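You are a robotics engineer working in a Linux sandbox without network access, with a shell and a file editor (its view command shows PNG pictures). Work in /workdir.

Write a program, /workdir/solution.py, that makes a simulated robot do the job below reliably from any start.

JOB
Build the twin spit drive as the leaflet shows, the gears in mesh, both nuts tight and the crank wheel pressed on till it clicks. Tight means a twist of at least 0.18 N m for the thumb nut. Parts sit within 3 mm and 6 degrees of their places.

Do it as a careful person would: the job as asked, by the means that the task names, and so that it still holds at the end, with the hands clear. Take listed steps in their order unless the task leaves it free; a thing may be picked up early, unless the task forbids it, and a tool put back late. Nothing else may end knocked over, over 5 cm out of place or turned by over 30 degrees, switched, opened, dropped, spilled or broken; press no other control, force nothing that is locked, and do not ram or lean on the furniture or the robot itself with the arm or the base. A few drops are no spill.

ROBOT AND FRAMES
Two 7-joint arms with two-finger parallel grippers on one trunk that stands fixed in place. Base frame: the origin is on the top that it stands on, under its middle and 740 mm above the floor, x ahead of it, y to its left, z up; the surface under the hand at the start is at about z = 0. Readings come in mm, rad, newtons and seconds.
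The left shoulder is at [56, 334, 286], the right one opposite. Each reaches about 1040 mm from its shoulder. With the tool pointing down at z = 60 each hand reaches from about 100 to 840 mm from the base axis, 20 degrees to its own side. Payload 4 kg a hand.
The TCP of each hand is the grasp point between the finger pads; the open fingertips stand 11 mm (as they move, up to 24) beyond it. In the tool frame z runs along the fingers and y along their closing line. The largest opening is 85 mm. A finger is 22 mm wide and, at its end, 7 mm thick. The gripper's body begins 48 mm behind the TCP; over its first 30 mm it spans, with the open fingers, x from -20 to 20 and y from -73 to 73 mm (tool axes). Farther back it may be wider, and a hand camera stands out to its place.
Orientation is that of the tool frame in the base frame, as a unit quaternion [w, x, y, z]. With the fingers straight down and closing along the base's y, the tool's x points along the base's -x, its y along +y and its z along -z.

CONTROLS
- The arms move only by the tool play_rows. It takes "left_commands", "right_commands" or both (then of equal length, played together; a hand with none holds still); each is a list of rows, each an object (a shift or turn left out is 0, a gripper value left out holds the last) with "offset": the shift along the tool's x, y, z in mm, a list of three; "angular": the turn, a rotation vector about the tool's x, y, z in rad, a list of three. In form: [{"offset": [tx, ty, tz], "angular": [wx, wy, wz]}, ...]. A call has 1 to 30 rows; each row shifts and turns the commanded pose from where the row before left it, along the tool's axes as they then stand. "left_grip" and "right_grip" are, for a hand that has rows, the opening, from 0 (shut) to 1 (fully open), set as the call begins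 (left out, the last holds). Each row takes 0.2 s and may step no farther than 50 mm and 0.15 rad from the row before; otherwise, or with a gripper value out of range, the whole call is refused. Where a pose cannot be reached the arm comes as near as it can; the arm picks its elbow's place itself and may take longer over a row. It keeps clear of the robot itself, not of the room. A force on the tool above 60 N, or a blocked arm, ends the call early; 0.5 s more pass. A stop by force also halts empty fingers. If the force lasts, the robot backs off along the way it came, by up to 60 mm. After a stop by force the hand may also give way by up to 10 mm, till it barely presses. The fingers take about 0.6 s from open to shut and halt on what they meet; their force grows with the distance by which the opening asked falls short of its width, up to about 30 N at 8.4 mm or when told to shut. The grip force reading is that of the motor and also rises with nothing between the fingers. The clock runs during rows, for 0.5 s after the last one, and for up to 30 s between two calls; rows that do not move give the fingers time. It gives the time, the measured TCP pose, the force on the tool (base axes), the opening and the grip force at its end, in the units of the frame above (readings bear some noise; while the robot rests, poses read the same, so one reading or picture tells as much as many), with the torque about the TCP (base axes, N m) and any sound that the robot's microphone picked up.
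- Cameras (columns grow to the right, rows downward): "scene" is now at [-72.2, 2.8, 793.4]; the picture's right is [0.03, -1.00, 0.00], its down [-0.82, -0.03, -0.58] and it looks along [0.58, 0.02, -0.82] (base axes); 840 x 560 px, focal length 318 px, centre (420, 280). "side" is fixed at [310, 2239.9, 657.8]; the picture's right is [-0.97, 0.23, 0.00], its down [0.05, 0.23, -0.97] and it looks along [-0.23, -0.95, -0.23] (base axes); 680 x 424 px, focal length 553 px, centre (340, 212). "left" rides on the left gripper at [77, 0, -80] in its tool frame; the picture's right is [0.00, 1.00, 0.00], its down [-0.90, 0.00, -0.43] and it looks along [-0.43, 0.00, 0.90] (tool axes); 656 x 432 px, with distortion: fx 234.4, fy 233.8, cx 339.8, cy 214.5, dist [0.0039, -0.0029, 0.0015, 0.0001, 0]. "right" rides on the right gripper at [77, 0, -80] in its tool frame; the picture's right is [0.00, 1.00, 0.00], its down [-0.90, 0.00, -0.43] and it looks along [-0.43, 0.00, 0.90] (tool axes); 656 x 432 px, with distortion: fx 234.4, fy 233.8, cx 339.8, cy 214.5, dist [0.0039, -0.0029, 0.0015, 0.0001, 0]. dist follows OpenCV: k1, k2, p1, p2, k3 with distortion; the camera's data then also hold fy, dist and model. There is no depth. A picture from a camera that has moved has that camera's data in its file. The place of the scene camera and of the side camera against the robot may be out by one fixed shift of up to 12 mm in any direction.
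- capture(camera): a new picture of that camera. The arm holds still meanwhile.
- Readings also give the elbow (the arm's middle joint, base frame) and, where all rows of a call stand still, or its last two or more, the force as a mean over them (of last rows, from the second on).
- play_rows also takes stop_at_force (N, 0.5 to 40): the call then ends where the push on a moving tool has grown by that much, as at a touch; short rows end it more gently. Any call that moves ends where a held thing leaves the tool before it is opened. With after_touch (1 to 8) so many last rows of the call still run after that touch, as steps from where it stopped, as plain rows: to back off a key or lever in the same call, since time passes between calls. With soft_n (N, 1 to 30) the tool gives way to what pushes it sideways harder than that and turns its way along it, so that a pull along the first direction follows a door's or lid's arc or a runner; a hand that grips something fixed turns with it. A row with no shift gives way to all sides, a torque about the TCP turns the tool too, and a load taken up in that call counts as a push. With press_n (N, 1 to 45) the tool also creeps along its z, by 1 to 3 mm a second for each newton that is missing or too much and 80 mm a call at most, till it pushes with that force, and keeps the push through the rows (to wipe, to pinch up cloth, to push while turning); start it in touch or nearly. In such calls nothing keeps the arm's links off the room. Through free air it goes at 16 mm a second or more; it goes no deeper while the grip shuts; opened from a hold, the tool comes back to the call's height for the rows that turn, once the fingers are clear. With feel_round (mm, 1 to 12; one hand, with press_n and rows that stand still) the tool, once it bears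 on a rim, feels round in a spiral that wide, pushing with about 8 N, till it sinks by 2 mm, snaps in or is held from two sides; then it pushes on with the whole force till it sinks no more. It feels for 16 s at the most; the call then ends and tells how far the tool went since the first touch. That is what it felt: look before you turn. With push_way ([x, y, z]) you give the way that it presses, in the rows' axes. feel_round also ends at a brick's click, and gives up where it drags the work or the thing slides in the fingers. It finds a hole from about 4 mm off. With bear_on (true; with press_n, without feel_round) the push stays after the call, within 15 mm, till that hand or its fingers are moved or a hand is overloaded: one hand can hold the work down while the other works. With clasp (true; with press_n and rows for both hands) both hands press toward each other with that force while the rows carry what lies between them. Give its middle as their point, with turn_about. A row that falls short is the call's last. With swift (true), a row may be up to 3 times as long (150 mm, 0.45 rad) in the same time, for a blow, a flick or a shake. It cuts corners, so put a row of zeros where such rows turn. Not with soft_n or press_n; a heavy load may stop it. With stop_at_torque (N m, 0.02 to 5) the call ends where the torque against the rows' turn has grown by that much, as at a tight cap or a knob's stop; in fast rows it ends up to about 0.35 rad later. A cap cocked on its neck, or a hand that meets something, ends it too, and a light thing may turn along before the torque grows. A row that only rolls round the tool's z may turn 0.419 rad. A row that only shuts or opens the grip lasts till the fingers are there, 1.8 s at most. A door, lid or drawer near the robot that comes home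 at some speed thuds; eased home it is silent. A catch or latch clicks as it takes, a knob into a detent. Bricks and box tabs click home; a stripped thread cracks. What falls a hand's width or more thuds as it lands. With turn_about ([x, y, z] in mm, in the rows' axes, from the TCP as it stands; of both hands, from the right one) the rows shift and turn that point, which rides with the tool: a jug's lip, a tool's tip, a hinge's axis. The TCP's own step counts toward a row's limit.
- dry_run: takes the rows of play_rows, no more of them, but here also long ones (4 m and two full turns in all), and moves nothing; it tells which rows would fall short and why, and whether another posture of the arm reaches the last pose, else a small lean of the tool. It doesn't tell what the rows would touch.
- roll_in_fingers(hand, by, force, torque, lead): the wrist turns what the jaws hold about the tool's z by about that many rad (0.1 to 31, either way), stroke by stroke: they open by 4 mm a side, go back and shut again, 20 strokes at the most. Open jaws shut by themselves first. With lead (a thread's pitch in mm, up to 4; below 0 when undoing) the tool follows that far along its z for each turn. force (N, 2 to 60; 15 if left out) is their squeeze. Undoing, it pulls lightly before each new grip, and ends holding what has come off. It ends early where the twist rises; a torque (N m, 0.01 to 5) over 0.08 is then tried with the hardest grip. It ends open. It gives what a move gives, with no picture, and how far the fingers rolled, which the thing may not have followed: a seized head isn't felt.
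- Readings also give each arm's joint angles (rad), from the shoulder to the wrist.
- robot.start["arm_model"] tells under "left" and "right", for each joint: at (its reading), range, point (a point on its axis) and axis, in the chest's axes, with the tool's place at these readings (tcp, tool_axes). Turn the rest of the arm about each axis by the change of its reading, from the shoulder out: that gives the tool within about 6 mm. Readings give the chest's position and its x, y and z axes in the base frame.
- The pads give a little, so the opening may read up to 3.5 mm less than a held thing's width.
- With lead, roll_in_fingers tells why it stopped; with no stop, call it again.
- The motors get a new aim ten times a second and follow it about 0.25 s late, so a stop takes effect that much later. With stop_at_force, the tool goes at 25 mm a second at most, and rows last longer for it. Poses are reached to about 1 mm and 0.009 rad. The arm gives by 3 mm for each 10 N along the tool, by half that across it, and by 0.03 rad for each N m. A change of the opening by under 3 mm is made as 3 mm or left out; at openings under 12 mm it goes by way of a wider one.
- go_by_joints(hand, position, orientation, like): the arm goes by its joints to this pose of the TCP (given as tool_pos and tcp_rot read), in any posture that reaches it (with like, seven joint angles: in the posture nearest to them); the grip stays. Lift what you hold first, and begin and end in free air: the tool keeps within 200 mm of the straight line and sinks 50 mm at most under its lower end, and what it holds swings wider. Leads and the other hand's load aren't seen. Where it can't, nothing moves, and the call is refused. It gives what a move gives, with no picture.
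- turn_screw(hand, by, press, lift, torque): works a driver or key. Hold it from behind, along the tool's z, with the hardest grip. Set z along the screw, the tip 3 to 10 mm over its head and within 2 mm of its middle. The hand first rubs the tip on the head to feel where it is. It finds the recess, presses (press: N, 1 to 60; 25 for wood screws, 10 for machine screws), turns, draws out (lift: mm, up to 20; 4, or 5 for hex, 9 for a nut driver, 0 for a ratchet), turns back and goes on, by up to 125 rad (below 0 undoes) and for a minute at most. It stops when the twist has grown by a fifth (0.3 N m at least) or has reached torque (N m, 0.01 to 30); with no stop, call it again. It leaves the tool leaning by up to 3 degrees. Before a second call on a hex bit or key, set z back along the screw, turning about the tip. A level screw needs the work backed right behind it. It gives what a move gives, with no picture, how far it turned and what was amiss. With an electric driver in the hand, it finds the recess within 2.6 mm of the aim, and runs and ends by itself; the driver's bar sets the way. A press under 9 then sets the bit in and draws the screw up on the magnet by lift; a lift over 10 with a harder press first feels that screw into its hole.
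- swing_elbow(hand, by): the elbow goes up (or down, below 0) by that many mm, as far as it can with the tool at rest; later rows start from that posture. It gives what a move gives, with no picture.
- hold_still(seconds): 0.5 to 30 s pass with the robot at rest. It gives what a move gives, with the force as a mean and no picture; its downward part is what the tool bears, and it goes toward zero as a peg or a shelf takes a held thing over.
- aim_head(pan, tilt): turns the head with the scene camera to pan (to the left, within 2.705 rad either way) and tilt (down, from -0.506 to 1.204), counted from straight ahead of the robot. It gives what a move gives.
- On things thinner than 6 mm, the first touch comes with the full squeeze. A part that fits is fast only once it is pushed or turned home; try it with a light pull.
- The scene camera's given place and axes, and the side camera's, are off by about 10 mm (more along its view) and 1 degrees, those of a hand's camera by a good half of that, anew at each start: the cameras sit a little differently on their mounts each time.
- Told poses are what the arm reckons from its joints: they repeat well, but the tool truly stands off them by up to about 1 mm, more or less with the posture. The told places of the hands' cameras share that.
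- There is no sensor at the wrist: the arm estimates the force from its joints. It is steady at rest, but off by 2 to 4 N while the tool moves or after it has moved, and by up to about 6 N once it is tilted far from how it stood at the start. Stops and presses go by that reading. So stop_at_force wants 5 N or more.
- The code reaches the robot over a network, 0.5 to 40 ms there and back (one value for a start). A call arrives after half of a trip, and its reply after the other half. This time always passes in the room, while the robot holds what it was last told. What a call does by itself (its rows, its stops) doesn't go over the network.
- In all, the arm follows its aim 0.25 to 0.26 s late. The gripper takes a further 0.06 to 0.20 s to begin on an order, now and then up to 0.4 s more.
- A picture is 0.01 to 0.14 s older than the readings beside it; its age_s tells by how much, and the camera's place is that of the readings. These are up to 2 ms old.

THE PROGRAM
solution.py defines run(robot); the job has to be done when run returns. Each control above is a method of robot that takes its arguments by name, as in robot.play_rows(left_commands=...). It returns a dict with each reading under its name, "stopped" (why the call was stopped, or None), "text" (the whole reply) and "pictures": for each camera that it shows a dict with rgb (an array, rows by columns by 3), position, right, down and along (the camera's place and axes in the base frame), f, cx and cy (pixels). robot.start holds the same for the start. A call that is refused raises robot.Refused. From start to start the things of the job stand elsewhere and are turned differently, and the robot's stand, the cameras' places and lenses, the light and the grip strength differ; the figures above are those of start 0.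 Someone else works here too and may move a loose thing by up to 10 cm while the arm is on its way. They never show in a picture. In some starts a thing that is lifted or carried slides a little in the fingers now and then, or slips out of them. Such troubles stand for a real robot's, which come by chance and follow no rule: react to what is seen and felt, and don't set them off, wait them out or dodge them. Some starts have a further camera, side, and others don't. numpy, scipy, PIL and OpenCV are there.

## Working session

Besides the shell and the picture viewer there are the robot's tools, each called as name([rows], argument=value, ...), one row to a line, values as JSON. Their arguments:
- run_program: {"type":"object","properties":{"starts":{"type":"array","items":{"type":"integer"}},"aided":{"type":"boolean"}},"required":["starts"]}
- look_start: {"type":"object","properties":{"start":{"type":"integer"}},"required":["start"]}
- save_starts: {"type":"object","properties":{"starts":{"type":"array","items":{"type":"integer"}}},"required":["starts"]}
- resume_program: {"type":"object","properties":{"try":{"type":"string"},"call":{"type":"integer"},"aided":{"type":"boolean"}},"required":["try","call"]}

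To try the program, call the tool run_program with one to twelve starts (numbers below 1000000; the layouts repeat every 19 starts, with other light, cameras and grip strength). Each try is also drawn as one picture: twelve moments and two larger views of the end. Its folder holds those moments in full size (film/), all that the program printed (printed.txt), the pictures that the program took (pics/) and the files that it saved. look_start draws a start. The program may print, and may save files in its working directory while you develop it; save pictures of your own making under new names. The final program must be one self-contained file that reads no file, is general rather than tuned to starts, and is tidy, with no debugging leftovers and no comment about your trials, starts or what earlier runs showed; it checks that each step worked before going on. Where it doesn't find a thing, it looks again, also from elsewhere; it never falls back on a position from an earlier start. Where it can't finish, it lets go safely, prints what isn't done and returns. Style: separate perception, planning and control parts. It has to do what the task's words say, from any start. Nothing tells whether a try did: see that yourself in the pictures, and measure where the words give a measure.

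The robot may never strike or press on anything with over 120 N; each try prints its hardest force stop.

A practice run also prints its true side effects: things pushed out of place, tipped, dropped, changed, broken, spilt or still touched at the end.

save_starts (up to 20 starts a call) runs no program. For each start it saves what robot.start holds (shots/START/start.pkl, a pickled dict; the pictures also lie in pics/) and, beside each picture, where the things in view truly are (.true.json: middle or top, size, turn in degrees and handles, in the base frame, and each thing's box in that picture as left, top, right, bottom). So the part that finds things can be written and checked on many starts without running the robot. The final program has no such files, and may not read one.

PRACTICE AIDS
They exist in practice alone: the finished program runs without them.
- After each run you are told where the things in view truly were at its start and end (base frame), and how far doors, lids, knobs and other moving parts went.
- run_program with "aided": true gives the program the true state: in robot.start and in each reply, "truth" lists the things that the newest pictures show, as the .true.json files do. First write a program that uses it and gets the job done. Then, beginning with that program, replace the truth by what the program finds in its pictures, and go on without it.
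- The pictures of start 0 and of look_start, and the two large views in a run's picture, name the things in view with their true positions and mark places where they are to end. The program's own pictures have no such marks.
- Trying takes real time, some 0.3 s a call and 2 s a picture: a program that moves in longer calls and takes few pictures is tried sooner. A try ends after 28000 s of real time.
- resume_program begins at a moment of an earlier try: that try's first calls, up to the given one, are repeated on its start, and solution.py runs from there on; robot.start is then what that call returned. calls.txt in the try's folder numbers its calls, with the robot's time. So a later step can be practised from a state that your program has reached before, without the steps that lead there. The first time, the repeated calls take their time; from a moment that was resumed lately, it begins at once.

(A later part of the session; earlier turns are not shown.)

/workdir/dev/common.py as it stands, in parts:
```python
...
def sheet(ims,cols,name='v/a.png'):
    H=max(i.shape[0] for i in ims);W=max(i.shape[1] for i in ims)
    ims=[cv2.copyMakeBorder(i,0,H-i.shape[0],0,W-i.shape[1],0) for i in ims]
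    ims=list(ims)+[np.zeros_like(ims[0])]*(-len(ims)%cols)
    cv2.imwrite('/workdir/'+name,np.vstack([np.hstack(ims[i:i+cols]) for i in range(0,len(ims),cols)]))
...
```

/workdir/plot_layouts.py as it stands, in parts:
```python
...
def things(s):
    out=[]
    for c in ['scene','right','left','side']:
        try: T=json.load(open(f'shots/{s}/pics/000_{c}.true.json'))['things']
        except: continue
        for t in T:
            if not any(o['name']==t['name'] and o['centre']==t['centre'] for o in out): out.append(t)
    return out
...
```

```bash
cd /workdir; cat src/21_fit.py src/22_things.py
```

```text
class Prism:
    """A star-shaped outline drawn up from one height to another, or a hole of that shape."""

    def __init__(self, outline, low, high, centre=(0, 0), hole=False, ends="low high", fine=False, square=False):
        """ends: which rims show as edges. fine: its side lines don't. square: the outline is a rectangle."""
        self.outline = np.array(outline, float)
        self.low, self.high, self.centre = low, high, np.array(centre, float)
        self.hole, self.ends, self.fine, self.square = hole, ends, fine, square
        self.tangents = unit(np.roll(self.outline, -1, 0) - np.roll(self.outline, 1, 0))
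        self.normals = self.tangents[:, ::-1] * [1, -1]
        self.angles, self.radii = azimuth(self.outline), norm(self.outline)

    @classmethod
    def round(cls, radius, low, high, lobes=0, depth=0.0, **more):
        angles = np.linspace(0, 2 * np.pi, 4 * lobes or int(np.clip(radius * 4, 20, 80)), endpoint=False)
        radii = radius - depth * (1 - np.cos(lobes * angles)) / 2
        return cls(heading(angles)[:, :2] * radii[:, None], low, high, **more)

    @classmethod
    def block(cls, length, width, low, high, spacing=5, **more):
        corners = np.array([[1, -1], [1, 1], [-1, 1], [-1, -1], [1, -1]]) * [length / 2, width / 2]
        sides = [np.linspace(a, b, int(norm(b - a) / spacing) + 1, endpoint=False) for a, b in zip(corners, corners[1:])]
        return cls(np.concatenate(sides), low, high, square=True, **more)

    def distance(self, points):
        """Signed distance from the box or the cylinder round the prism."""
        flat = points[..., :2] - self.centre
        wide = np.abs(flat) - self.outline.max(0) if self.square else norm(flat)[..., None] - self.radii.max()
        beyond = np.concatenate([wide, np.abs(points[..., 2:] - (self.low + self.high) / 2) - (self.high - self.low) / 2], -1)
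        return norm(np.maximum(beyond, 0)) + np.minimum(beyond.max(-1), 0)

    def holds(self, points, slack=0.0):
        inside = self.distance(points) < slack
        if not self.square:
            flat = points[inside][:, :2] - self.centre
            inside[inside] = norm(flat) < np.interp(azimuth(flat), self.angles, self.radii, period=2 * np.pi) + slack
        return inside

    def corners(self):
        flat = self.outline + self.centre
        return np.concatenate([np.column_stack([flat, np.full(len(flat), z)]) for z in (self.low, self.high)])

    def edges(self, eye):
        """Points and directions of the rims and side lines that face an eye."""
        flat = self.outline + self.centre
        facing = ((eye[:2] - flat) * self.normals).sum(1) > 0
        points, tangents = [np.zeros((0, 3))], [np.zeros((0, 3))]
        for end, z, open_to_eye in (("low", self.low, eye[2] < self.low), ("high", self.high, eye[2] > self.high)):
            keep = (facing & (not self.hole)) | open_to_eye
            if end in self.ends:
                points.append(np.column_stack([flat[keep], np.full(keep.sum(), z)]))
                tangents.append(np.column_stack([self.tangents[keep], np.zeros(keep.sum())]))
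        if not self.hole and not self.fine:
            heights = np.arange(self.low + 1.5, self.high - 1, 1.5)
            for i in np.flatnonzero(facing != np.roll(facing, 1)):
                points.append(np.column_stack([np.tile((flat[i] + flat[i - 1]) / 2, (len(heights), 1)), heights]))
                tangents.append(np.tile(Z, (len(heights), 1)))
        return np.concatenate(points), np.concatenate(tangents)


class Shape:
    """A thing made of prisms, in its own frame with z up from its foot."""

    def __init__(self, *prisms):
        self.prisms = prisms
        self.solids = [p for p in prisms if not p.hole]
        self.corners = np.concatenate([p.corners() for p in self.solids])

    def distance(self, points):
        return np.min([p.distance(points) for p in self.solids], 0)

    def holds(self, points, slack=0.0):
        return np.any([p.holds(points, slack) for p in self.solids], 0)

    def edges(self, eye):
        points, tangents = (np.concatenate(a) for a in zip(*(p.edges(eye) for p in self.prisms)))
        sight = points[:, None] + unit(eye - points)[:, None] * np.geomspace(1.5, 70, 18)[:, None]
        free = ~self.holds(sight, -0.3).any(1)
        return points[free], tangents[free]


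@dataclass
class Matches:
    """Points of a shape, with the edges that one view shows near them."""
    view: View
    points: np.ndarray
    pixels: np.ndarray
    normals: np.ndarray
    weights: np.ndarray

    def misses(self, pose, camera=None):
        return ((self.view.project(pose(self.points), camera) - self.pixels) * self.normals).sum(1)


def match_edges(view, shape, pose, reach, hidden=None):
    """Searches across each visible edge of the shape, up to reach pixels, for an edge in the picture."""
    points, tangents = shape.edges(pose.local(view.pose.p))
    keep = view.shows(pose(points))
    if hidden is not None:
        keep &= ~hidden(pose(points), view.pose.p)
    points, tangents = points[keep], tangents[keep]
    pixels = view.project(pose(points))
    along = unit(view.project(pose(points + 0.2 * tangents)) - pixels)
    normals = along[:, ::-1] * [1, -1]
    steps = np.arange(-reach - 0.5, reach + 0.6, 0.5)
    line = pixels[:, None] + steps[:, None] * normals[:, None]
    dx, dy = (sample(slope, line, cv2.INTER_CUBIC) for slope in view.slopes)
    across, lengthwise = (norm(dx * d[:, :1, None] + dy * d[:, 1:, None]) for d in (normals, along))
    strength = np.maximum(across - lengthwise, 0)[:, 1:-1]
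    peak = (across[:, 1:-1] >= across[:, 2:]) & (across[:, 1:-1] > across[:, :-2])
    best = np.argmax(peak * np.sqrt(strength) * np.exp(-(steps[1:-1] / reach) ** 2), 1)
    rows = np.arange(len(points))
    before, at, after = (across[rows, best + k] for k in range(3))
    offset = steps[best + 1] + 0.25 * (before - after) / np.minimum(before - 2 * at + after, -1e-6)
    strength = (peak * strength)[rows, best]
    weights = strength ** 2 / (strength ** 2 + 4.0 ** 2)
    return Matches(view, points, pixels + np.clip(offset, -reach, reach)[:, None] * normals, normals, weights)


def descend(residuals, start, weights, tolerance, prior, rounds=3):
    """Robust Gauss-Newton steps; prior gives residuals that are never discounted. Also gives the covariance."""
    x = np.array(start, float)
    for _ in range(rounds):
        r, p = residuals(x), prior(x)
        tries = x + 1e-4 * np.eye(len(x))
        J = np.column_stack([residuals(t) - r for t in tries]) / 1e-4
        K = np.column_stack([prior(t) - p for t in tries]) / 1e-4
        w = weights / (1 + (r / tolerance) ** 2) ** 2
        H = J.T @ (J * w[:, None]) + K.T @ K + 1e-6 * np.eye(len(x))
        x -= np.linalg.solve(H, J.T @ (w * r) + K.T @ p)
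    return x, np.linalg.inv(H)


def agreement(matches, pose, tolerance=1.0):
    """The share of a shape's visible edges that the pictures bear out."""
    values = [m.weights * np.exp(-(m.misses(pose) / tolerance) ** 2) for m in matches]
    return float(np.concatenate(values).sum() / max(sum(map(len, values)), 25))


def fit_shape(views, shape, pose, give, reaches=(5, 3, 2, 2), hidden=None):
    """Moves a shape onto its edges in the views. give: how far it may shift and turn along its own axes.
    Returns the pose and its agreement."""
    give, step = np.array(give, float), np.zeros(6)
    free = np.eye(6)[give > 0]
    for reach in reaches:
        matches = [match_edges(v, shape, pose.nudged(step), reach, hidden) for v in views]

        def misses(x):
            moved = pose.nudged(x @ free)
            return np.concatenate([m.misses(moved) for m in matches])

        x, _ = descend(misses, free @ step, np.concatenate([m.weights for m in matches]), 0.6 * reach,
                       lambda x: x / give[give > 0], rounds=2)
        step = x @ free
    return pose.nudged(step), agreement(matches, pose.nudged(step))


# ======================================================================================
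# Perception: the things of the job
# ======================================================================================

PLATE_TOP, PIN_TOP, STUD_TOP, BOARD_TOP = 14.4, 36.6, 60.0, 10.0
DRIVE_PIN = (0.0, -4.0)
SPIT_PINS = ((78.6, -4.0), (-78.6, -4.0))
IDLER_PINS = ((39.3, 20.0), (-39.3, 20.0))
STUDS = ((124.0, -4.0), (-124.0, -4.0))


def toothed_disc(count, root, tip):
    flank = np.column_stack([np.linspace(root + 0.6, tip - 0.3, 4), [2.2, 2.15, 1.7, 0.7]])
    gap = root * heading(2 * np.pi / count * np.array([0.4, 0.6]))[:, :2]
    tooth = np.concatenate([flank * [1, -1], [[tip, 0]], flank[::-1], gap])
    outline = [tooth @ turn(Z * 2 * np.pi * k / count)[:2, :2].T for k in range(count)]
    return Prism(np.concatenate(outline), 0.5, 9.3, fine=True)


def bore(radius, height, centre=(0, 0)):
    return Prism.round(radius, 0, height, centre=centre, hole=True)


def post(radius, low, high, centre):
    """A small upright of which only the top shows clearly."""
    return Prism.round(radius, low, high, centre=centre, ends="high", fine=True)


def unseen(prism):
    prism.ends, prism.fine = "", True
    return prism


@dataclass(eq=False)
class Kind:
    """A kind of thing: its shape, its look, and how the fingers take it."""
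    name: str
    shape: Shape
    colours: dict = field(default_factory=dict)     # what each colour within its outline counts for
    count: int = 1
    period: float = 0.0                             # the turn after which it looks the same; 0 if it is round
    width: float = 0.0                              # across the place where it is gripped
    grip_levels: tuple = ()                         # how far down the fingertips may reach on it, best first

    @property
    def height(self):
        return self.shape.corners[:, 2].max()

    @property
    def radius(self):
        return norm(self.shape.corners[:, :2]).max()

    @property
    def body(self):
        """The middle of its widest piece."""
        return Z * (self.shape.solids[0].low + self.shape.solids[0].high) / 2


PLATE_OUTLINE = Shape(Prism.block(289.0, 103.6, 6.0, 13.2, fine=True))
PLATE = Kind("plate", Shape(
    *PLATE_OUTLINE.prisms,
    post(9.0, 13, 14.8, DRIVE_PIN),
    *[post(2.35, 13, PIN_TOP, pin) for pin in (DRIVE_PIN, *SPIT_PINS, *IDLER_PINS)],
    *[unseen(Prism.round(4.0, 13, PIN_TOP - 4, centre=pin)) for pin in (DRIVE_PIN, *SPIT_PINS, *IDLER_PINS)],
    *[post(3.0, 13, STUD_TOP, stud) for stud in STUDS],
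    *[unseen(Prism.round(4.0, 13, STUD_TOP - 1.5, centre=stud)) for stud in STUDS],
    *[post(3.2, 13, 15.0, (x, y)) for x in (-134.3, 134.3) for y in (-42, 42)]))
GEAR_BOARD = Kind("gear board", Shape(
    Prism.block(262, 190, 0, 8.8, fine=True, ends="high"),
    *[post(2.6, 8, 18, peg) for peg in ((-45.5, 49), (45.5, 49), (-92, -50), (0, -50), (92, -50))]))
BRIDGE_BOARD = Kind("bridge board", Shape(
    Prism.block(270, 190, 0, 8.8, fine=True, ends="high"),
    *[post(2.6, 8, 18, peg) for peg in ((-87.3, -5), (-33.3, -5), (-87.3, -56.7), (-33.3, -56.7), (45, -34.3))],
    *[Prism.block(10, 56, 8, 20, spacing=3, centre=(x, 58), fine=True, ends="high") for x in (-101, 101)]))

GOLD = {"yellow": 1, "wood": 0.4, "red": -1, "black": -0.3}
DARK = {"black": 1, "red": -1, "yellow": -0.6, "wood": -0.5, "white": -0.2}
PALE = {"white": 1, "red": -1, "yellow": -1, "wood": 0.3}
DRIVE_GEAR = Kind("drive gear", Shape(
    toothed_disc(16, 23.7, 30.6), Prism.round(11, 9.3, 36.2), Prism.round(5, 36.2, 46.5, ends=""),
    post(3.4, 46, 49.6, (0, 0))),
    {"red": 1, "yellow": -1, "white": -0.5, "black": -0.2}, 1, np.pi / 8, 22.0, (13, 18, 23))
SPIT_GEAR = Kind("spit gear", Shape(
    toothed_disc(16, 23.7, 30.8), Prism.round(11, 9.3, 39.2), bore(4.25, 40.7)),
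    PALE, 2, np.pi / 8, 22.0, (13, 18, 23))
IDLER = Kind("idler gear", Shape(
    toothed_disc(10, 13.3, 20.3), Prism.round(8.6, 9.3, 22.7), bore(4.25, 24.2)),
    GOLD, 2, np.pi / 5, 17.2, (11.8, 14))
SLEEVE = Kind("spacer sleeve", Shape(Prism.round(9, 0, 25.1), bore(5.3, 25.1)), DARK, 2, 0.0, 18.0, (7, 11, 3))
BRIDGE = Kind("bearing bridge", Shape(
    Prism.block(276.6, 42.3, 0, 8, fine=True, ends="high"),
    *[bore(11.85, 8, (x, 0)) for x in (-78.6, 0, 78.6)], *[bore(4.67, 8, (x, 0)) for x in (-124, 124)]),
    PALE, 1, np.pi, 42.3, (-4, -1.5))
NUT = Kind("thumb nut", Shape(Prism.round(13.8, 0, 14), bore(3.95, 14)), GOLD, 2, 0.0, 27.6, (2.5, 5))
CRANK = Kind("crank wheel", Shape(
    Prism.round(25.2, 0, 12.8), bore(5.0, 12.8), Prism.round(5.7, 12.8, 32.5, centre=(15.7, 0))),
    DARK, 1, 2 * np.pi, 50.4, (2.5, 4.5))
BOARD_PARTS = {GEAR_BOARD: (DRIVE_GEAR, SPIT_GEAR, IDLER), BRIDGE_BOARD: (BRIDGE, CRANK, NUT, SLEEVE)}

LEAFLET_SHEET = np.array([[-210, -96.5, 0], [210, -96.5, 0], [210, 38, 265], [-210, 38, 265]])
OPEN_PADS = Shape(*[Prism.block(22, 7.4, -26, 9.5, spacing=2, centre=(0, y), ends="high") for y in (-46.3, 46.3)])


@dataclass(eq=False)
class Thing:
    kind: Kind
    pose: Pose
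    fitted: bool = False

    @property
    def centre(self):
        return self.pose(self.kind.body)

    def distance(self, points):
        return self.kind.shape.distance(self.pose.local(points))


def leaflet_distance(pose, points):
    """A lower bound of the distance from the leaflet and its stand."""
    x, y, z = np.moveaxis(pose.local(points), -1, 0)
    front = np.maximum(0.453 * z - 0.892 * (y + 96.5), np.maximum(z - 265, y - 96.5))
    return np.where(front > 0, np.hypot(front, np.maximum(np.abs(x) - 210, 0)), np.maximum(front, np.abs(x) - 210))
```

```bash
cd /workdir; cat src/23_overview.py src/40_kinematics.py dev/common.py dev/e3.py
```

```text
# ======================================================================================
# Perception: the lay of the table, and the hand cameras' true places
# ======================================================================================

class TopMap:
    """A grid on a level plane, onto which pictures are laid."""

    def __init__(self, low, high, cell, z):
        self.cell = cell
        xs, ys = (np.arange(a, b, cell) for a, b in zip(low, high))
        self.points = np.stack(np.meshgrid(xs, ys, [z], indexing="ij"), -1)[:, :, 0].astype(float)

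    def blend(self, views, paint):
        """The mean of paint(view) over the views, trusting the nearer ones more; 0 where none looks."""
        total, trust = np.zeros(self.points.shape[:2], np.float32), 1e-3
        for view in views:
            pixels = view.project(self.points)
            weight = sample(view.clear, pixels, cv2.INTER_NEAREST) * (400 / norm(self.points - view.pose.p)) ** 3
            total, trust = total + weight * sample(paint(view), pixels), trust + weight
        return (total / trust).astype(np.float32)

    def rectangles(self, inside, outside, size, count):
        """The best places of a rectangle by the mean of one map within it and of another just round it."""
        reach = int(np.hypot(*size) / 2 / self.cell) + 8
        offsets = np.stack(np.meshgrid(*[np.arange(-reach, reach + 1) * self.cell] * 2, indexing="ij"), -1)
        yaws, scores = np.radians(np.arange(0, 180, 4)), []
        for yaw in yaws:
            beyond = (np.abs(offsets @ turn(Z * yaw)[:2, :2]) - np.array(size) / 2).max(-1)
            parts = zip((inside, outside), (beyond < 0, (beyond > 0) & (beyond < 22)), (0.7, 0.3))
            scores.append(sum(cv2.filter2D(layer, -1, (share * mask / mask.sum()).astype(np.float32),
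                                           borderType=cv2.BORDER_CONSTANT) for layer, mask, share in parts))
        best, turned, found = np.max(scores, 0), np.argmax(scores, 0), []
        for _ in range(count):
            at = np.unravel_index(best.argmax(), best.shape)
            found.append((Pose(self.points[at] * [1, 1, 0], turn(Z * yaws[turned[at]])), float(best[at])))
            best[norm(self.points - self.points[at]) < 200] = -1
        return found


def table_map(z):
    return TopMap((-250, -850), (1150, 850), 5, z)


def spot_plate(views):
    """The rough place of the green plate, up to half a turn, or None."""
    grid = table_map(13)
    green, wood, white = (grid.blend(views, lambda v: v.colours[name]) for name in ("green", "wood", "white"))
    pose, score = grid.rectangles(green - wood, wood - green - white, (289, 104), 1)[0]
    return pose if score > 0.45 else None


def spot_boards(views):
    """The rough places of the blue boards, up to half a turn."""
    grid = table_map(9)
    blue, wood = (grid.blend(views, lambda v: v.colours[name]) for name in ("blue", "wood"))
    return [pose for pose, score in grid.rectangles(blue - wood, wood - blue, (266, 190), 2) if score > 0.3]


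def spot_leaflet(views, plate):
    """The leaflet's place by where paper shows and where it ends, or None."""
    across, up = (a.ravel() for a in np.meshgrid(np.linspace(-0.07, 1.07, 25), np.linspace(-0.12, 1.0, 15)))
    corner, right, _, top = LEAFLET_SHEET
    points = corner + across[:, None] * (right - corner) + up[:, None] * (top - corner)
    on_sheet = (across > 0) & (across < 1) & (up > 0)
    points[:, 2] = np.abs(points[:, 2]) * (up > 0)
    layers = []
    for view in views:
        c = view.colours
        paper = cv2.GaussianBlur(c["white"] - np.maximum(c["wood"], c["blue"]), (0, 0), 2) * view.clear
        layers.append((view, np.minimum(paper, 0.5 * np.abs(paper)).astype(np.float32)))

    def score(places):
        x, y, yaw = (a[:, None] for a in places.T)
        flat = np.stack([x + np.cos(yaw) * points[:, 0] - np.sin(yaw) * points[:, 1],
                         y + np.sin(yaw) * points[:, 0] + np.cos(yaw) * points[:, 1], 0 * x + points[:, 2]], -1)
        values = sum(sample(paper, view.project(flat)) * min(1, 600 / norm(view.pose.p - plate.p)) ** 2
                     for view, paper in layers)
        return values[:, on_sheet].sum(1) - 0.5 * values[:, ~on_sheet].sum(1)

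    bearing, far, skew = (a.ravel() for a in np.meshgrid(
        np.radians(np.arange(0, 360, 8)), np.arange(180, 480, 40), np.radians(np.arange(-60, 61, 12))))
    places = np.column_stack([(plate.p + far[:, None] * heading(bearing))[:, :2], bearing - np.pi / 2 + skew])
    steps = np.stack(np.meshgrid(*[[-1, 0, 1]] * 3), -1).reshape(-1, 3)
    for size in (20, 20, 10, 10, 5, 5, 2.5, 2.5):
        best = places[np.argsort(-score(places))[:4]]
        places = np.unique((best[:, None] + steps * [size, size, size / 200]).reshape(-1, 3), axis=0)
    scores = score(places)
    x, y, yaw = places[scores.argmax()]
    return Pose([x, y, 0], turn(Z * yaw)) if scores.max() > 0.2 * on_sheet.sum() else None


def better_half_turn(views, shape, pose, give, **more):
    return max((fit_shape(views, shape, pose.spun(a), give, **more) for a in (0, np.pi)), key=lambda fit: fit[1])


def calibrate(views, plate):
    """Finds how a hand's camera truly sits from its views of the bare plate and of its own open fingers.
    Returns the plate's pose and how well the views bear it out."""
    lens, spread = views[0].lens, np.array([30, 30, 0.2, 10, 10, 15, 0.02, 0.02, 0.02])
    stages = [(True, 24), (True, 16), (True, 10), (True, 6), (True, 4), (False, 4), (False, 3), (False, 2), (False, 2)]
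    greens, shape = [v.tinted("green") for v in views], PLATE_OUTLINE
    for by_colour, reach in stages:
        if not by_colour and shape is PLATE_OUTLINE:
            shape = PLATE.shape
            plate, _ = better_half_turn(views, shape, plate, [1, 1, 0, 0, 0, 0.01], reaches=(3, 2))
        matches = [match_edges(v, shape, plate, reach) for v in (greens if by_colour else views)]
        pads = [match_edges(v.without_fingers(), OPEN_PADS, v.tool, reach) for v in views if not by_colour]

        def misses(x):
            moved = plate.shifted([x[0], x[1], 0]).spun(x[2])
            return np.concatenate([m.misses(moved, m.view.told.nudged(x[3:])) for m in matches]
                                  + [m.misses(m.view.tool, m.view.told.nudged(x[3:])) for m in pads])

        weights = np.concatenate([m.weights for m in matches + pads])
        x, _ = descend(misses, np.r_[0, 0, 0, lens.error], weights, 0.5 * reach, lambda x: x / spread)
        plate, lens.error = plate.shifted([x[0], x[1], 0]).spun(x[2]), x[3:]
    return plate, agreement(matches, plate)


class ArmModel:
    """Forward and inverse kinematics of one arm, for many postures at once."""

    def __init__(self, model, chest):
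        points = chest(np.array(model["point"] + [model["tcp"]]))
        axes = unit(np.array(model["axis"]) @ chest.R.T)
        tool = chest.R @ np.array(model["tool_axes"]).T
        for i, angle in enumerate(model["at"]):
            back = turn(-axes[i] * angle)
            points[i + 1:] = (points[i + 1:] - points[i]) @ back.T + points[i]
            axes[i + 1:] = axes[i + 1:] @ back.T
            tool = back @ tool
        self.points, self.axes, self.tool = points, axes, turn(turn_vector(tool))
        self.low, self.high = np.array(model["range"]).T
        self.signs = np.sign(axes[:, 1] + axes[:, 2])
        self.shoulder = np.array([*points[0, :2], points[1, 2]])
        self.upper, self.fore, self.hand = np.diff(points[[1, 3, 5, 7], 2])

    def forward(self, q):
        """The joints' points with the TCP last, the joints' axes, and the tool's axes."""
        q = np.atleast_2d(q)
        R = np.broadcast_to(np.eye(3), (len(q), 3, 3))
        points, axes = [np.broadcast_to(self.points[0], (len(q), 3))], []
        for i in range(7):
            axes.append(R @ self.axes[i])
            R = R @ turn(q[:, i, None] * self.axes[i])
            points.append(points[-1] + R @ (self.points[i + 1] - self.points[i]))
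        return np.stack(points, 1), np.stack(axes, 1), R @ self.tool

    def pose(self, q):
        points, _, R = self.forward(q)
        return Pose(points[0, 7], R[0])

    def settle(self, q, p, R, rounds=6):
        """The postures nearest to q that put the tool at p, R, and which of them do so within range."""
        q = np.array(q, float)
        for left in range(rounds, -1, -1):
            points, axes, tool = self.forward(q)
            error = np.concatenate([(p - points[:, 7]) / 300, turn_vector(R @ tool.transpose(0, 2, 1))], 1)
            if not left:
                return q, (norm(error) < 0.004) & (self.margin(q) > 0)
            J = np.concatenate([np.cross(axes, points[:, 7:] - points[:, :7]) / 300, axes], 2)
            step = (J @ np.linalg.solve(J.transpose(0, 2, 1) @ J + 1e-4 * np.eye(6), error[..., None]))[..., 0]
            q += step / np.maximum(1, np.abs(step).max(1, keepdims=True) / 0.4)

    def margin(self, q):
        return np.minimum(q - self.low, self.high - q).min(-1)

    def postures(self, p, R, swivels):
        """All postures for the tool poses p, R with the elbow swung by the swivels from its highest place.
        Returns them with the number of the pose that each belongs to."""
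        which = np.repeat(np.arange(len(p)), len(swivels))
        swivel = np.tile(swivels, len(p))[:, None]
        line = p[which] - self.hand * R[which][:, :, 2] - self.shoulder
        near = norm(line) < self.upper + self.fore - 2
        which, swivel, line = which[near], swivel[near], line[near]
        if not len(which):
            return np.zeros((0, 7)), which
        span, along = norm(line)[:, None], unit(line)
        foot = np.minimum((self.upper ** 2 - self.fore ** 2 + span ** 2) / (2 * span), self.upper - 0.1)
        side = unit(np.cross(Z, along))
        out = np.cos(swivel) * np.cross(along, side) + np.sin(swivel) * side
        elbow = foot * along + np.sqrt(self.upper ** 2 - foot ** 2) * out
        upper, fore = unit(elbow), unit(line - elbow)
        hinge = unit(np.cross(upper, fore))
        bend = np.arccos(np.clip((upper * fore).sum(1), -1, 1))[:, None]
        shoulder = np.stack([np.cross(hinge, upper), hinge, upper], 2)
        wrist = np.stack([np.cross(hinge, fore), hinge, fore], 1) @ R[which] @ self.tool.T
        q = np.concatenate([np.concatenate([a, bend, b], 1)
                            for a in self._ball_angles(shoulder) for b in self._ball_angles(wrist)])
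        q, which = wrap(q * self.signs), np.tile(which, 4)
        fit = self.margin(q) > -0.05
        if not fit.any():
            return np.zeros((0, 7)), which[fit]
        q, ok = self.settle(q[fit], p[which[fit]], R[which[fit]], 4)
        return q[ok], which[fit][ok]

    @staticmethod
    def _ball_angles(R):
        """Both sets of z-y-z angles of rotations."""
        first = np.arctan2(R[:, 1, 2], R[:, 0, 2])
        middle = np.arccos(np.clip(R[:, 2, 2], -1, 1))
        last = np.arctan2(R[:, 2, 1], -R[:, 2, 0])
        return np.stack([first, middle, last], 1), np.stack([first + np.pi, -middle, last + np.pi], 1)


import glob,pickle,sys,os,json,time
_src=''.join(open(f).read() for f in sorted(glob.glob('/workdir/src/*.py')))
open('/tmp/allsrc.py','w').write(_src)
sys.path.insert(0,'/tmp');sys.path.insert(0,'/workdir')
from allsrc import *
np.set_printoptions(precision=3,suppress=True,linewidth=170)
def draw(view,items,centre=None,size=45,out=300,gamma=.7):
    """items: (shape,pose,colour); crop round a 3D centre, size in mm"""
    im=(255*(view.rgb[...,::-1]/255.)**gamma).astype('u1')
    if centre is None: k=out;o=np.zeros(2);W,H=int(im.shape[1]*k),int(im.shape[0]*k)
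    else:
        c=view.project(np.array(centre,float));h=size*view.scale(np.array(centre,float));k=out/(2*h);o=c-h;W=H=out
    im=cv2.warpAffine(im,np.array([[k,0,-o[0]*k],[0,k,-o[1]*k]]),(W,H),flags=cv2.INTER_CUBIC)
    for sh,po,col in items:
        pts=sh.edges(po.local(view.pose.p))[0] if hasattr(sh,'edges') else np.array(sh,float)
        pts=po(pts);pts=pts[view.shows(pts)]
        for u in (view.project(pts)-o)*k: cv2.circle(im,(int(u[0]*16),int(u[1]*16)),12,col,-1,cv2.LINE_AA,4)
    return im
def sheet(ims,cols,name='v/a.png'):
    H=max(i.shape[0] for i in ims);W=max(i.shape[1] for i in ims)
    ims=[cv2.copyMakeBorder(i,0,H-i.shape[0],0,W-i.shape[1],0) for i in ims]
    ims=list(ims)+[np.zeros_like(ims[0])]*(-len(ims)%cols)
    cv2.imwrite('/workdir/'+name,np.vstack([np.hstack(ims[i:i+cols]) for i in range(0,len(ims),cols)]))
def label(im,t):
    cv2.putText(im,str(t),(3,14),0,.45,(0,0,0),3);cv2.putText(im,str(t),(3,14),0,.45,(0,255,255),1);return im
def joint_fit(views,items,lens=None,reaches=(4,3,2,2)):
    """items: list of [make(params)->Shape, params, pose, give]; fits shape parameters too"""
    for reach in reaches:
        sizes=[len(i[1])+6 for i in items];off=np.r_[0,np.cumsum(sizes)]
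        M=[]
        for k,(mk,par,pose,give) in enumerate(items):
            sh=mk(par)
            for v in views:
                m=match_edges(v,sh,pose,reach)
                if len(m.points)<10: continue
                # derivative of the points by the shape parameters, through the nearest outline point
                def cloud(s): 
                    return np.concatenate([np.c_[p.outline+p.centre,np.full(len(p.outline),z)] for p in s.prisms for z in (p.low,p.high)])
                base=cloud(sh);idx=norm(m.points[:,None]-base[None]).argmin(1)
                D=np.stack([(cloud(mk(np.array(par)+1e-3*e))-base)[idx]/1e-3 for e in np.eye(len(par))],-1) if len(par) else np.zeros((len(idx),3,0))
                M.append((k,m,D))
        def res(x):
            out=[]
            for k,m,D in M:
                y=x[off[k]:off[k+1]];po=items[k][2].nudged(y[:6])
                cam=m.view.told.nudged(m.view.lens.error+x[-6:]) if lens is m.view.lens else None
                out.append(((m.view.project(po(m.points+D@y[6:]),cam)-m.pixels)*m.normals).sum(1))
            return np.concatenate(out)
        sig=np.concatenate([np.r_[np.maximum(i[3],1e-5),np.full(len(i[1]),2.)] for i in items]+[[10,10,10,.02,.02,.02]])
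        x,C=descend(res,np.zeros(off[-1]+6),np.concatenate([m.weights for _,m,_ in M]),.5*reach,lambda x:x/sig)
        r=res(x)
        for k,i in enumerate(items):
            y=x[off[k]:off[k+1]];i[2]=i[2].nudged(y[:6]);i[1]=np.array(i[1])+y[6:]
        if lens: lens.error=lens.error+x[-6:]
    print('median miss',np.median(np.abs(r)),len(r),lens.error if lens else '')
    for i in items: print('  ',i[2].p,round(np.degrees(i[2].yaw),2),round(np.degrees(i[2].tilt),2),i[1])
import time,pickle
def q2R(q): return Rotation.from_quat([q[1],q[2],q[3],q[0]]).as_matrix()
def R2q(R):
    q=Rotation.from_matrix(R).as_quat(); return [float(q[3]),float(q[0]),float(q[1]),float(q[2])]
def run(robot):
    np.set_printoptions(precision=3,suppress=True,linewidth=150)
    S=robot.start; st={'r':S}; shots=[]
    chest=Pose(S['chest position'])
    A={h:ArmModel(S['arm_model'][h],chest) for h in HANDS}
    def pose(h): return Pose(st['r'][h+'_tool_pos'],q2R(st['r'][h+'_tcp_rot']))
    def go(h,P,show=False):
        q0=np.array(st['r'][h+'_joint angles'])
        q,w=A[h].postures(P.p[None],P.R[None],np.linspace(-.6,.6,5))
        if not len(q): print('no ik');return False
        el=A[h].forward(q)[0][:,3,2]
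        c=-el/30+np.abs(q-q0)[:,:6].sum(1)*.3+(A[h].margin(q)<.2)*10+(q[:,1]<0)*5+(q[:,5]<0)*5
        q=q[c.argmin()]
        t=time.time();c0=st['r']['clock']
        try: st['r']=r=robot.go_by_joints(hand=h,position=P.p.tolist(),orientation=R2q(P.R),like=q.tolist())
        except robot.Refused as e: print('refused',e);return False
        print('go',h,'dq',round(np.abs(q-q0).max(),2),'err',pose(h).p-P.p,round(pose(h).gap(P)[1],4),'qerr',round(np.abs(r[h+'_joint angles']-q).max(),3),'dt',round(r['clock']-c0,1),'real',round(time.time()-t,1),r['stopped'],'fk',A[h].pose(r[h+'_joint angles']).p-pose(h).p)
        if show: print(r['text'][:300])
        return True
    def rows(h,R,**k):
        t=time.time();c0=st['r']['clock']
        st['r']=r=robot.play_rows(**{h+'_commands':R},**k)
        print('rows',len(R),R[0],r[h+'_tool_pos'],r[h+'_tcp_rot'],r[h+'_force'],r[h+'_grip_width'],'dt',round(r['clock']-c0,1),'real',round(time.time()-t,1))
        return r
    def snap(c,tag):
        t=time.time()
        r=robot.capture(camera=c);shots.append((tag,c,r,st['r']))
        if len(shots)<3:print('snap',time.time()-t)
    T=S['truth'];g=lambda n:[t for t in T if t['name']==n]
    c=np.array(g('spit drive plate')[0]['centre'])
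    go('left',Pose([450,420,300],pointing_down(0)),True)
    go('right',Pose([450,-100,250],pointing_down(0.5)))
    h='right'
    rows(h,[{}]);rows(h,[{}]*3)
    for i in range(6): rows(h,[{'offset':[.3,0,0]}])
    for i in range(4): rows(h,[{'offset':[0,-.5,0]}])
    for i in range(3): rows(h,[{'offset':[0,0,.5]}])
    rows(h,[{'offset':[0,0,40]}]*2);rows(h,[{}]);rows(h,[{}])
    rows(h,[{'offset':[0,0,-40]}]*2);rows(h,[{}]);rows(h,[{}])
    for i in range(4): rows(h,[{'angular':[0,0.004,0]}])
    print(robot.dry_run(right_commands=[{'offset':[-600,0,0]},{'offset':[600,0,0]},{'offset':[450,100,0]}]))
    def view(h,pt,dist,R,tag):
        along=R@unit([-.43,0,.9]);cam=np.array(pt)-along*dist
        if go(h,Pose(cam-R@[77,0,-80.],R)):
            st['r']=robot.play_rows(**{h+'_commands':[{}]});snap(h,tag)
    c[2]=15
    for yaw,pitch,d in[(0,0,260),(0,.4,240),(.8,0,220),(1.4,0,210),(1.4,.45,200),(1.4,.8,230),(2.2,0,220),(3,.2,240),(-.8,0,220),(-1.6,0,210),(-1.6,-.3,230),(-1.6,.5,210),(-2.4,.3,230)]:
        view('right',c,d,pointing_down(yaw,pitch),'plate')
    go('right',Pose([450,-120,200],pointing_down(0)))
    for gr in(1,.7,.5,.33,.24,0):
        rows('right',[{}]*3,right_grip=gr);snap('right',('grip',gr))
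    rows('right',[{}]*3,right_grip=1)
    go('left',Pose([450,130,170],pointing_down(-np.pi/2,-1.1)))
    for yaw in(0,np.pi/2):
      go('right',Pose([450,-60,200],pointing_down(yaw)))
      for gr in(1,.33):
        rows('right',[{}]*3,right_grip=gr);snap('left',('other',gr))
    rows('right',[{}]*3,right_grip=1)
    go('left',Pose([450,420,300],pointing_down(0)))
    go('right',Pose([450,-120,200],pointing_down(0)))
    for n in['drive gear','spit gear','idler gear']:
        t=g(n)[-1]
        for yaw,pitch,d in[(0,0.3,160),(1.5,-.3,170),(-1.2,0,170)]: view('right',t['centre'],d,pointing_down(yaw,pitch),n)
    go('right',Pose([450,-420,300],pointing_down(0)))
    go('left',Pose([450,420,200],pointing_down(0)))
    for yaw,pitch,d in[(0,0,200),(0,.4,170),(.8,0,170),(1.6,.4,170),(2.4,0,170),(3,.2,170),(-.8,0,170),(-1.6,0,170),(-1.6,-.3,190),(-2.4,.3,170)]:
        view('left',[500,330,15],d,pointing_down(yaw,pitch),'board')
    pickle.dump(shots,open('shots.pkl','wb'))
```

View /workdir/start0/pics/000_scene.png

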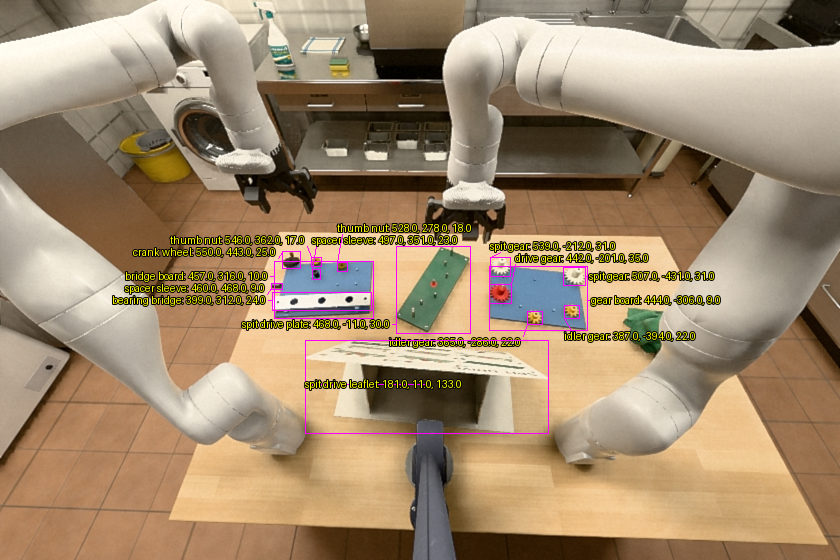

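```bash
cd /workdir; cat plot_layouts.py | head -30; python3 -c "
import plot_layouts as p
for t in p.things(16): print(t)
" 2>&1 | cut -c1-330; ls runs/004_start16 runs/004_start16/pics | head -30; ls v
```

```text
import json,pickle,numpy as np,cv2,glob
def things(s):
    out=[]
    for c in ['scene','right','left','side']:
        try: T=json.load(open(f'shots/{s}/pics/000_{c}.true.json'))['things']
        except: continue
        for t in T:
            if not any(o['name']==t['name'] and o['centre']==t['centre'] for o in out): out.append(t)
    return out
if __name__=='__main__':
  ims=[]
  col={'spit drive plate':(0,130,0),'spit gear':(150,150,150),'idler gear':(0,200,255),'drive gear':(0,0,255),'spacer sleeve':(0,0,0),'bearing bridge':(120,120,120),'thumb nut':(0,120,180),'crank wheel':(80,0,80),'spit drive leaflet':(0,180,180),'bridge board':(255,100,0),'gear board':(255,100,0)}
  for s in range(20):
    im=np.full((380,480,3),255,np.uint8)
    P=lambda x,y:(int(240-y*.3),int(310-x*.3))
    T=things(s)
    for t in T:
        x,y,z=t['centre'];a=np.radians(t['yaw']);w,h=t['size'][:2]
        c=col.get(t['name'],(255,0,255))
        if w<70:
            cv2.circle(im,P(x,y),int(w*.15)+1,c,-1 if t['tilt']<3 else 1)
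        else:
            pts=[P(x+np.cos(a)*i*w/2-np.sin(a)*j*h/2,y+np.sin(a)*i*w/2+np.cos(a)*j*h/2) for i,j in[(1,1),(1,-1),(-1,-1),(-1,1)]]
            cv2.polylines(im,[np.array(pts)],True,c,1)
    for y in(330,-330): cv2.circle(im,P(60,y),15,(0,0,0),2)
    cv2.circle(im,P(0,0),3,(0,0,0),2)
    cv2.putText(im,f'{s} n={len(T)}',(5,20),0,.7,(0,0,255),2)
    cv2.rectangle(im,(0,0),(479,379),(0,0,0))
    ims.append(im)
    print(s,[(t['name'],t['tilt']) for t in T if t['tilt']>2 ],[t['name'] for t in T if t['name'] not in col])
{'name': 'spit drive plate', 'centre': [488.0, 31.0, 30.0], 'size': [290.0, 104.0, 60.0], 'yaw': -20.0, 'tilt': 0, 'foot_top_z': [0.0, 60.0], 'box': [339, 307, 489, 346]}
{'name': 'spit gear', 'centre': [529.0, -404.0, 31.0], 'size': [62.0, 62.0, 41.0], 'yaw': 41.0, 'tilt': 0, 'foot_top_z': [10.0, 51.0], 'box': [316, 258, 341, 278]}
{'name': 'idler gear', 'centre': [366.0, -349.0, 23.0], 'size': [41.0, 40.0, 24.0], 'yaw': -137.0, 'tilt': 0, 'foot_top_z': [11.0, 36.0], 'box': [390, 263, 407, 275]}
{'name': 'drive gear', 'centre': [476.0, -284.0, 35.0], 'size': [62.0, 62.0, 50.0], 'yaw': 96.0, 'tilt': 0, 'foot_top_z': [10.0, 60.0], 'box': [352, 265, 378, 290]}
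{'name': 'idler gear', 'centre': [356.0, -222.0, 22.0], 'size': [41.0, 40.0, 24.0], 'yaw': -27.0, 'tilt': 0, 'foot_top_z': [10.0, 35.0], 'box': [414, 277, 431, 290]}
{'name': 'spit gear', 'centre': [466.0, -192.0, 31.0], 'size': [62.0, 62.0, 41.0], 'yaw': 96.0, 'tilt': 0, 'foot_top_z': [10.0, 51.0], 'box': [369, 279, 397, 302]}
{'name': 'spacer sleeve', 'centre': [523.0, 184.0, 23.0], 'size': [17.0, 18.0, 25.0], 'yaw': -116.0, 'tilt': 0, 'foot_top_z': [10.0, 35.0], 'box': [423, 349, 433, 366]}
{'name': 'spacer sleeve', 'centre': [472.0, 416.0, 23.0], 'size': [17.0, 18.0, 25.0], 'yaw': 101.0, 'tilt': 0, 'foot_top_z': [10.0, 35.0], 'box': [513, 398, 526, 418]}
{'name': 'bearing bridge', 'centre': [443.0, 307.0, 24.0], 'size': [276.0, 42.0, 8.0], 'yaw': 99.0, 'tilt': 0, 'foot_top_z': [20.0, 28.0], 'box': [445, 345, 567, 414]}
{'name': 'thumb nut', 'centre': [554.0, 362.0, 17.0], 'size': [27.0, 28.0, 14.0], 'yaw': -35.0, 'tilt': 0, 'foot_top_z': [10.0, 24.0], 'box': [448, 397, 466, 412]}
{'name': 'thumb nut', 'centre': [546.0, 278.0, 17.0], 'size': [27.0, 28.0, 14.0], 'yaw': 22.0, 'tilt': 0, 'foot_top_z': [10.0, 24.0], 'box': [430, 376, 447, 389]}
{'name': 'crank wheel', 'centre': [533.0, 437.0, 27.0], 'size': [49.0, 52.0, 34.0], 'yaw': -53.0, 'tilt': 0, 'foot_top_z': [10.0, 44.0], 'box': [474, 404, 509, 437]}
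{'name': 'bridge board', 'centre': [500.0, 316.0, 10.0], 'size': [270.0, 190.0, 20.0], 'yaw': 99.0, 'tilt': 0, 'foot_top_z': [0.0, 20.0], 'box': [384, 358, 572, 447]}
{'name': 'gear board', 'centre': [427.0, -290.0, 9.0], 'size': [262.0, 190.0, 18.0], 'yaw': 96.0, 'tilt': 0, 'foot_top_z': [0.0, 18.0], 'box': [326, 265, 446, 309]}
{'name': 'spit drive leaflet', 'centre': [180.0, 24.0, 133.0], 'size': [420.0, 193.0, 265.0], 'yaw': 86.0, 'tilt': 0, 'foot_top_z': [0.0, 265.0], 'box': [464, 176, 639, 358]}
runs/004_start16:
calls.txt
film
film.png
pics
printed.txt
shots.pkl
solution.py

runs/004_start16/pics:
000_left.json
000_left.png
000_right.json
000_right.png
000_scene.json
000_scene.png
000_side.json
000_side.png
036_right.json
036_right.png
040_right.json
040_right.png
044_right.json
044_right.png
047_right.json
047_right.png
051_right.json
051_right.png
054_right.json
054_right.png
a.png
b.png
c.png
layouts.png
leaf11.png
leaf16.png
scenes.png
```

View /workdir/v/leaf16.png

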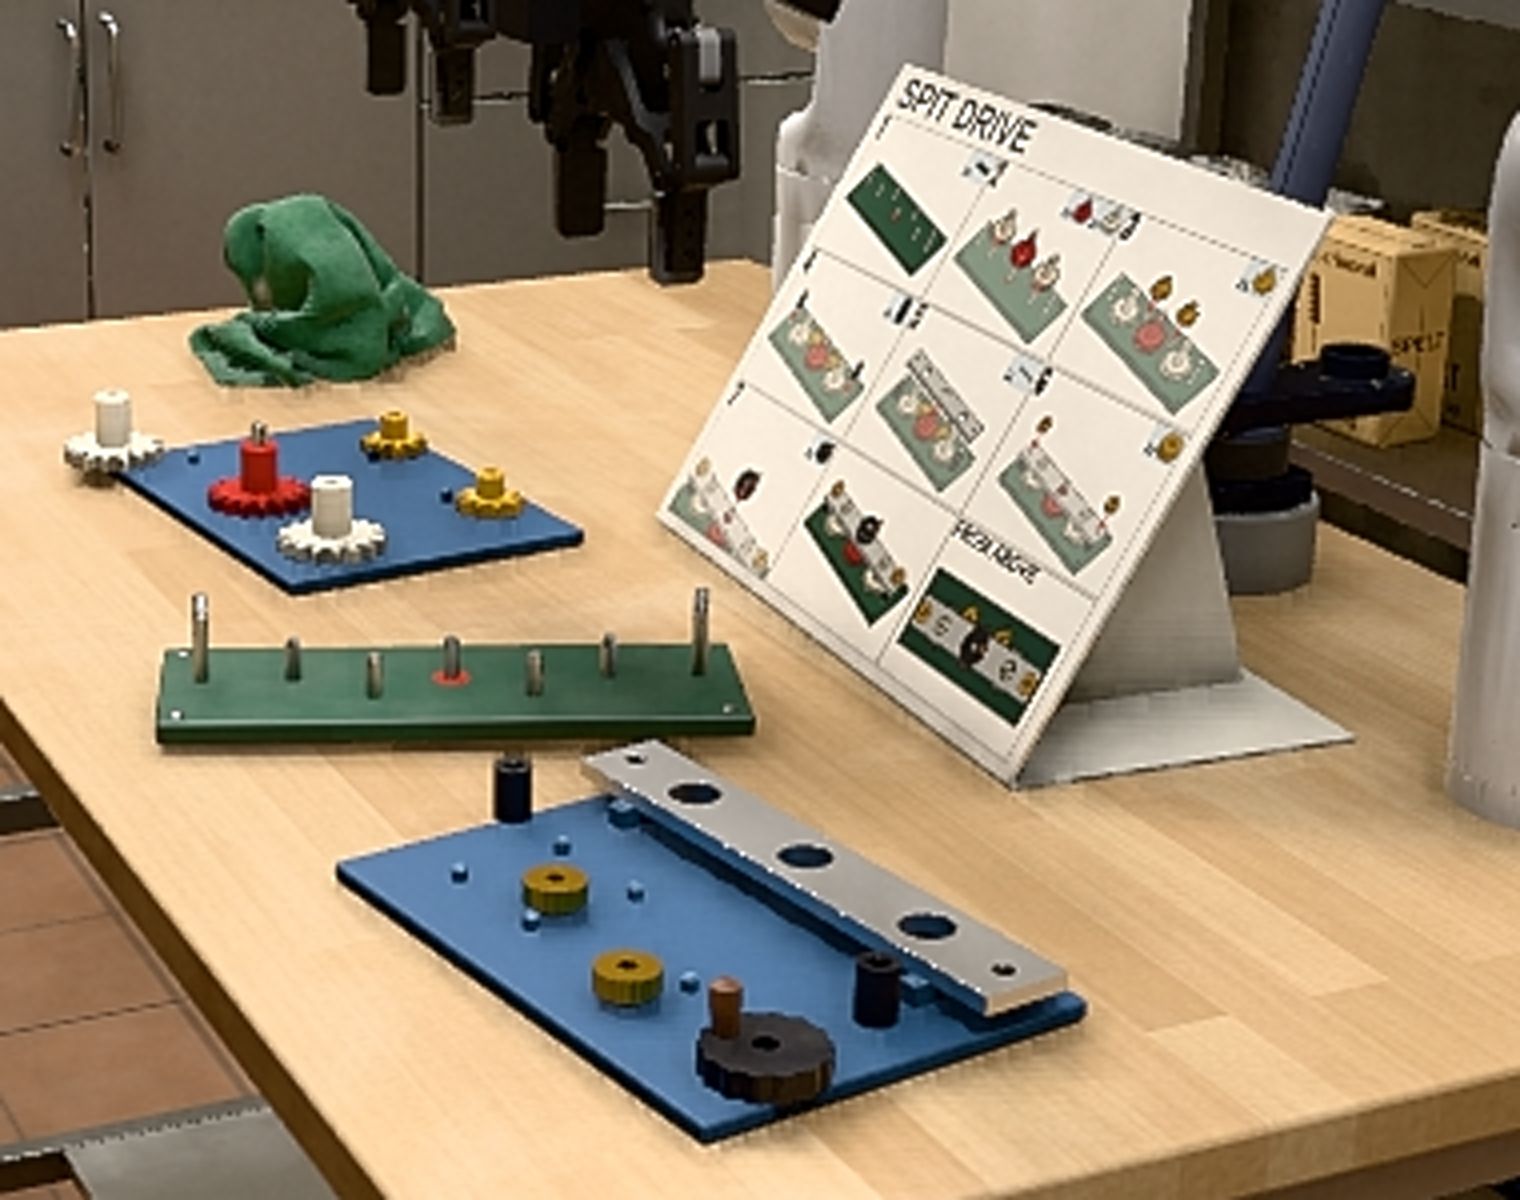

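```bash
cd /workdir; cat > dev/c4.py <<'E'
from common import *
S=pickle.load(open('runs/004_start16/shots.pkl','rb'))
ims=[S[i][2]['pictures'][S[i][1]]['rgb'][...,::-1] for i in (0,12,15,22,25,31)]
sheet(ims,2)
E
python3 dev/c4.py
```

```text
(no output)
```

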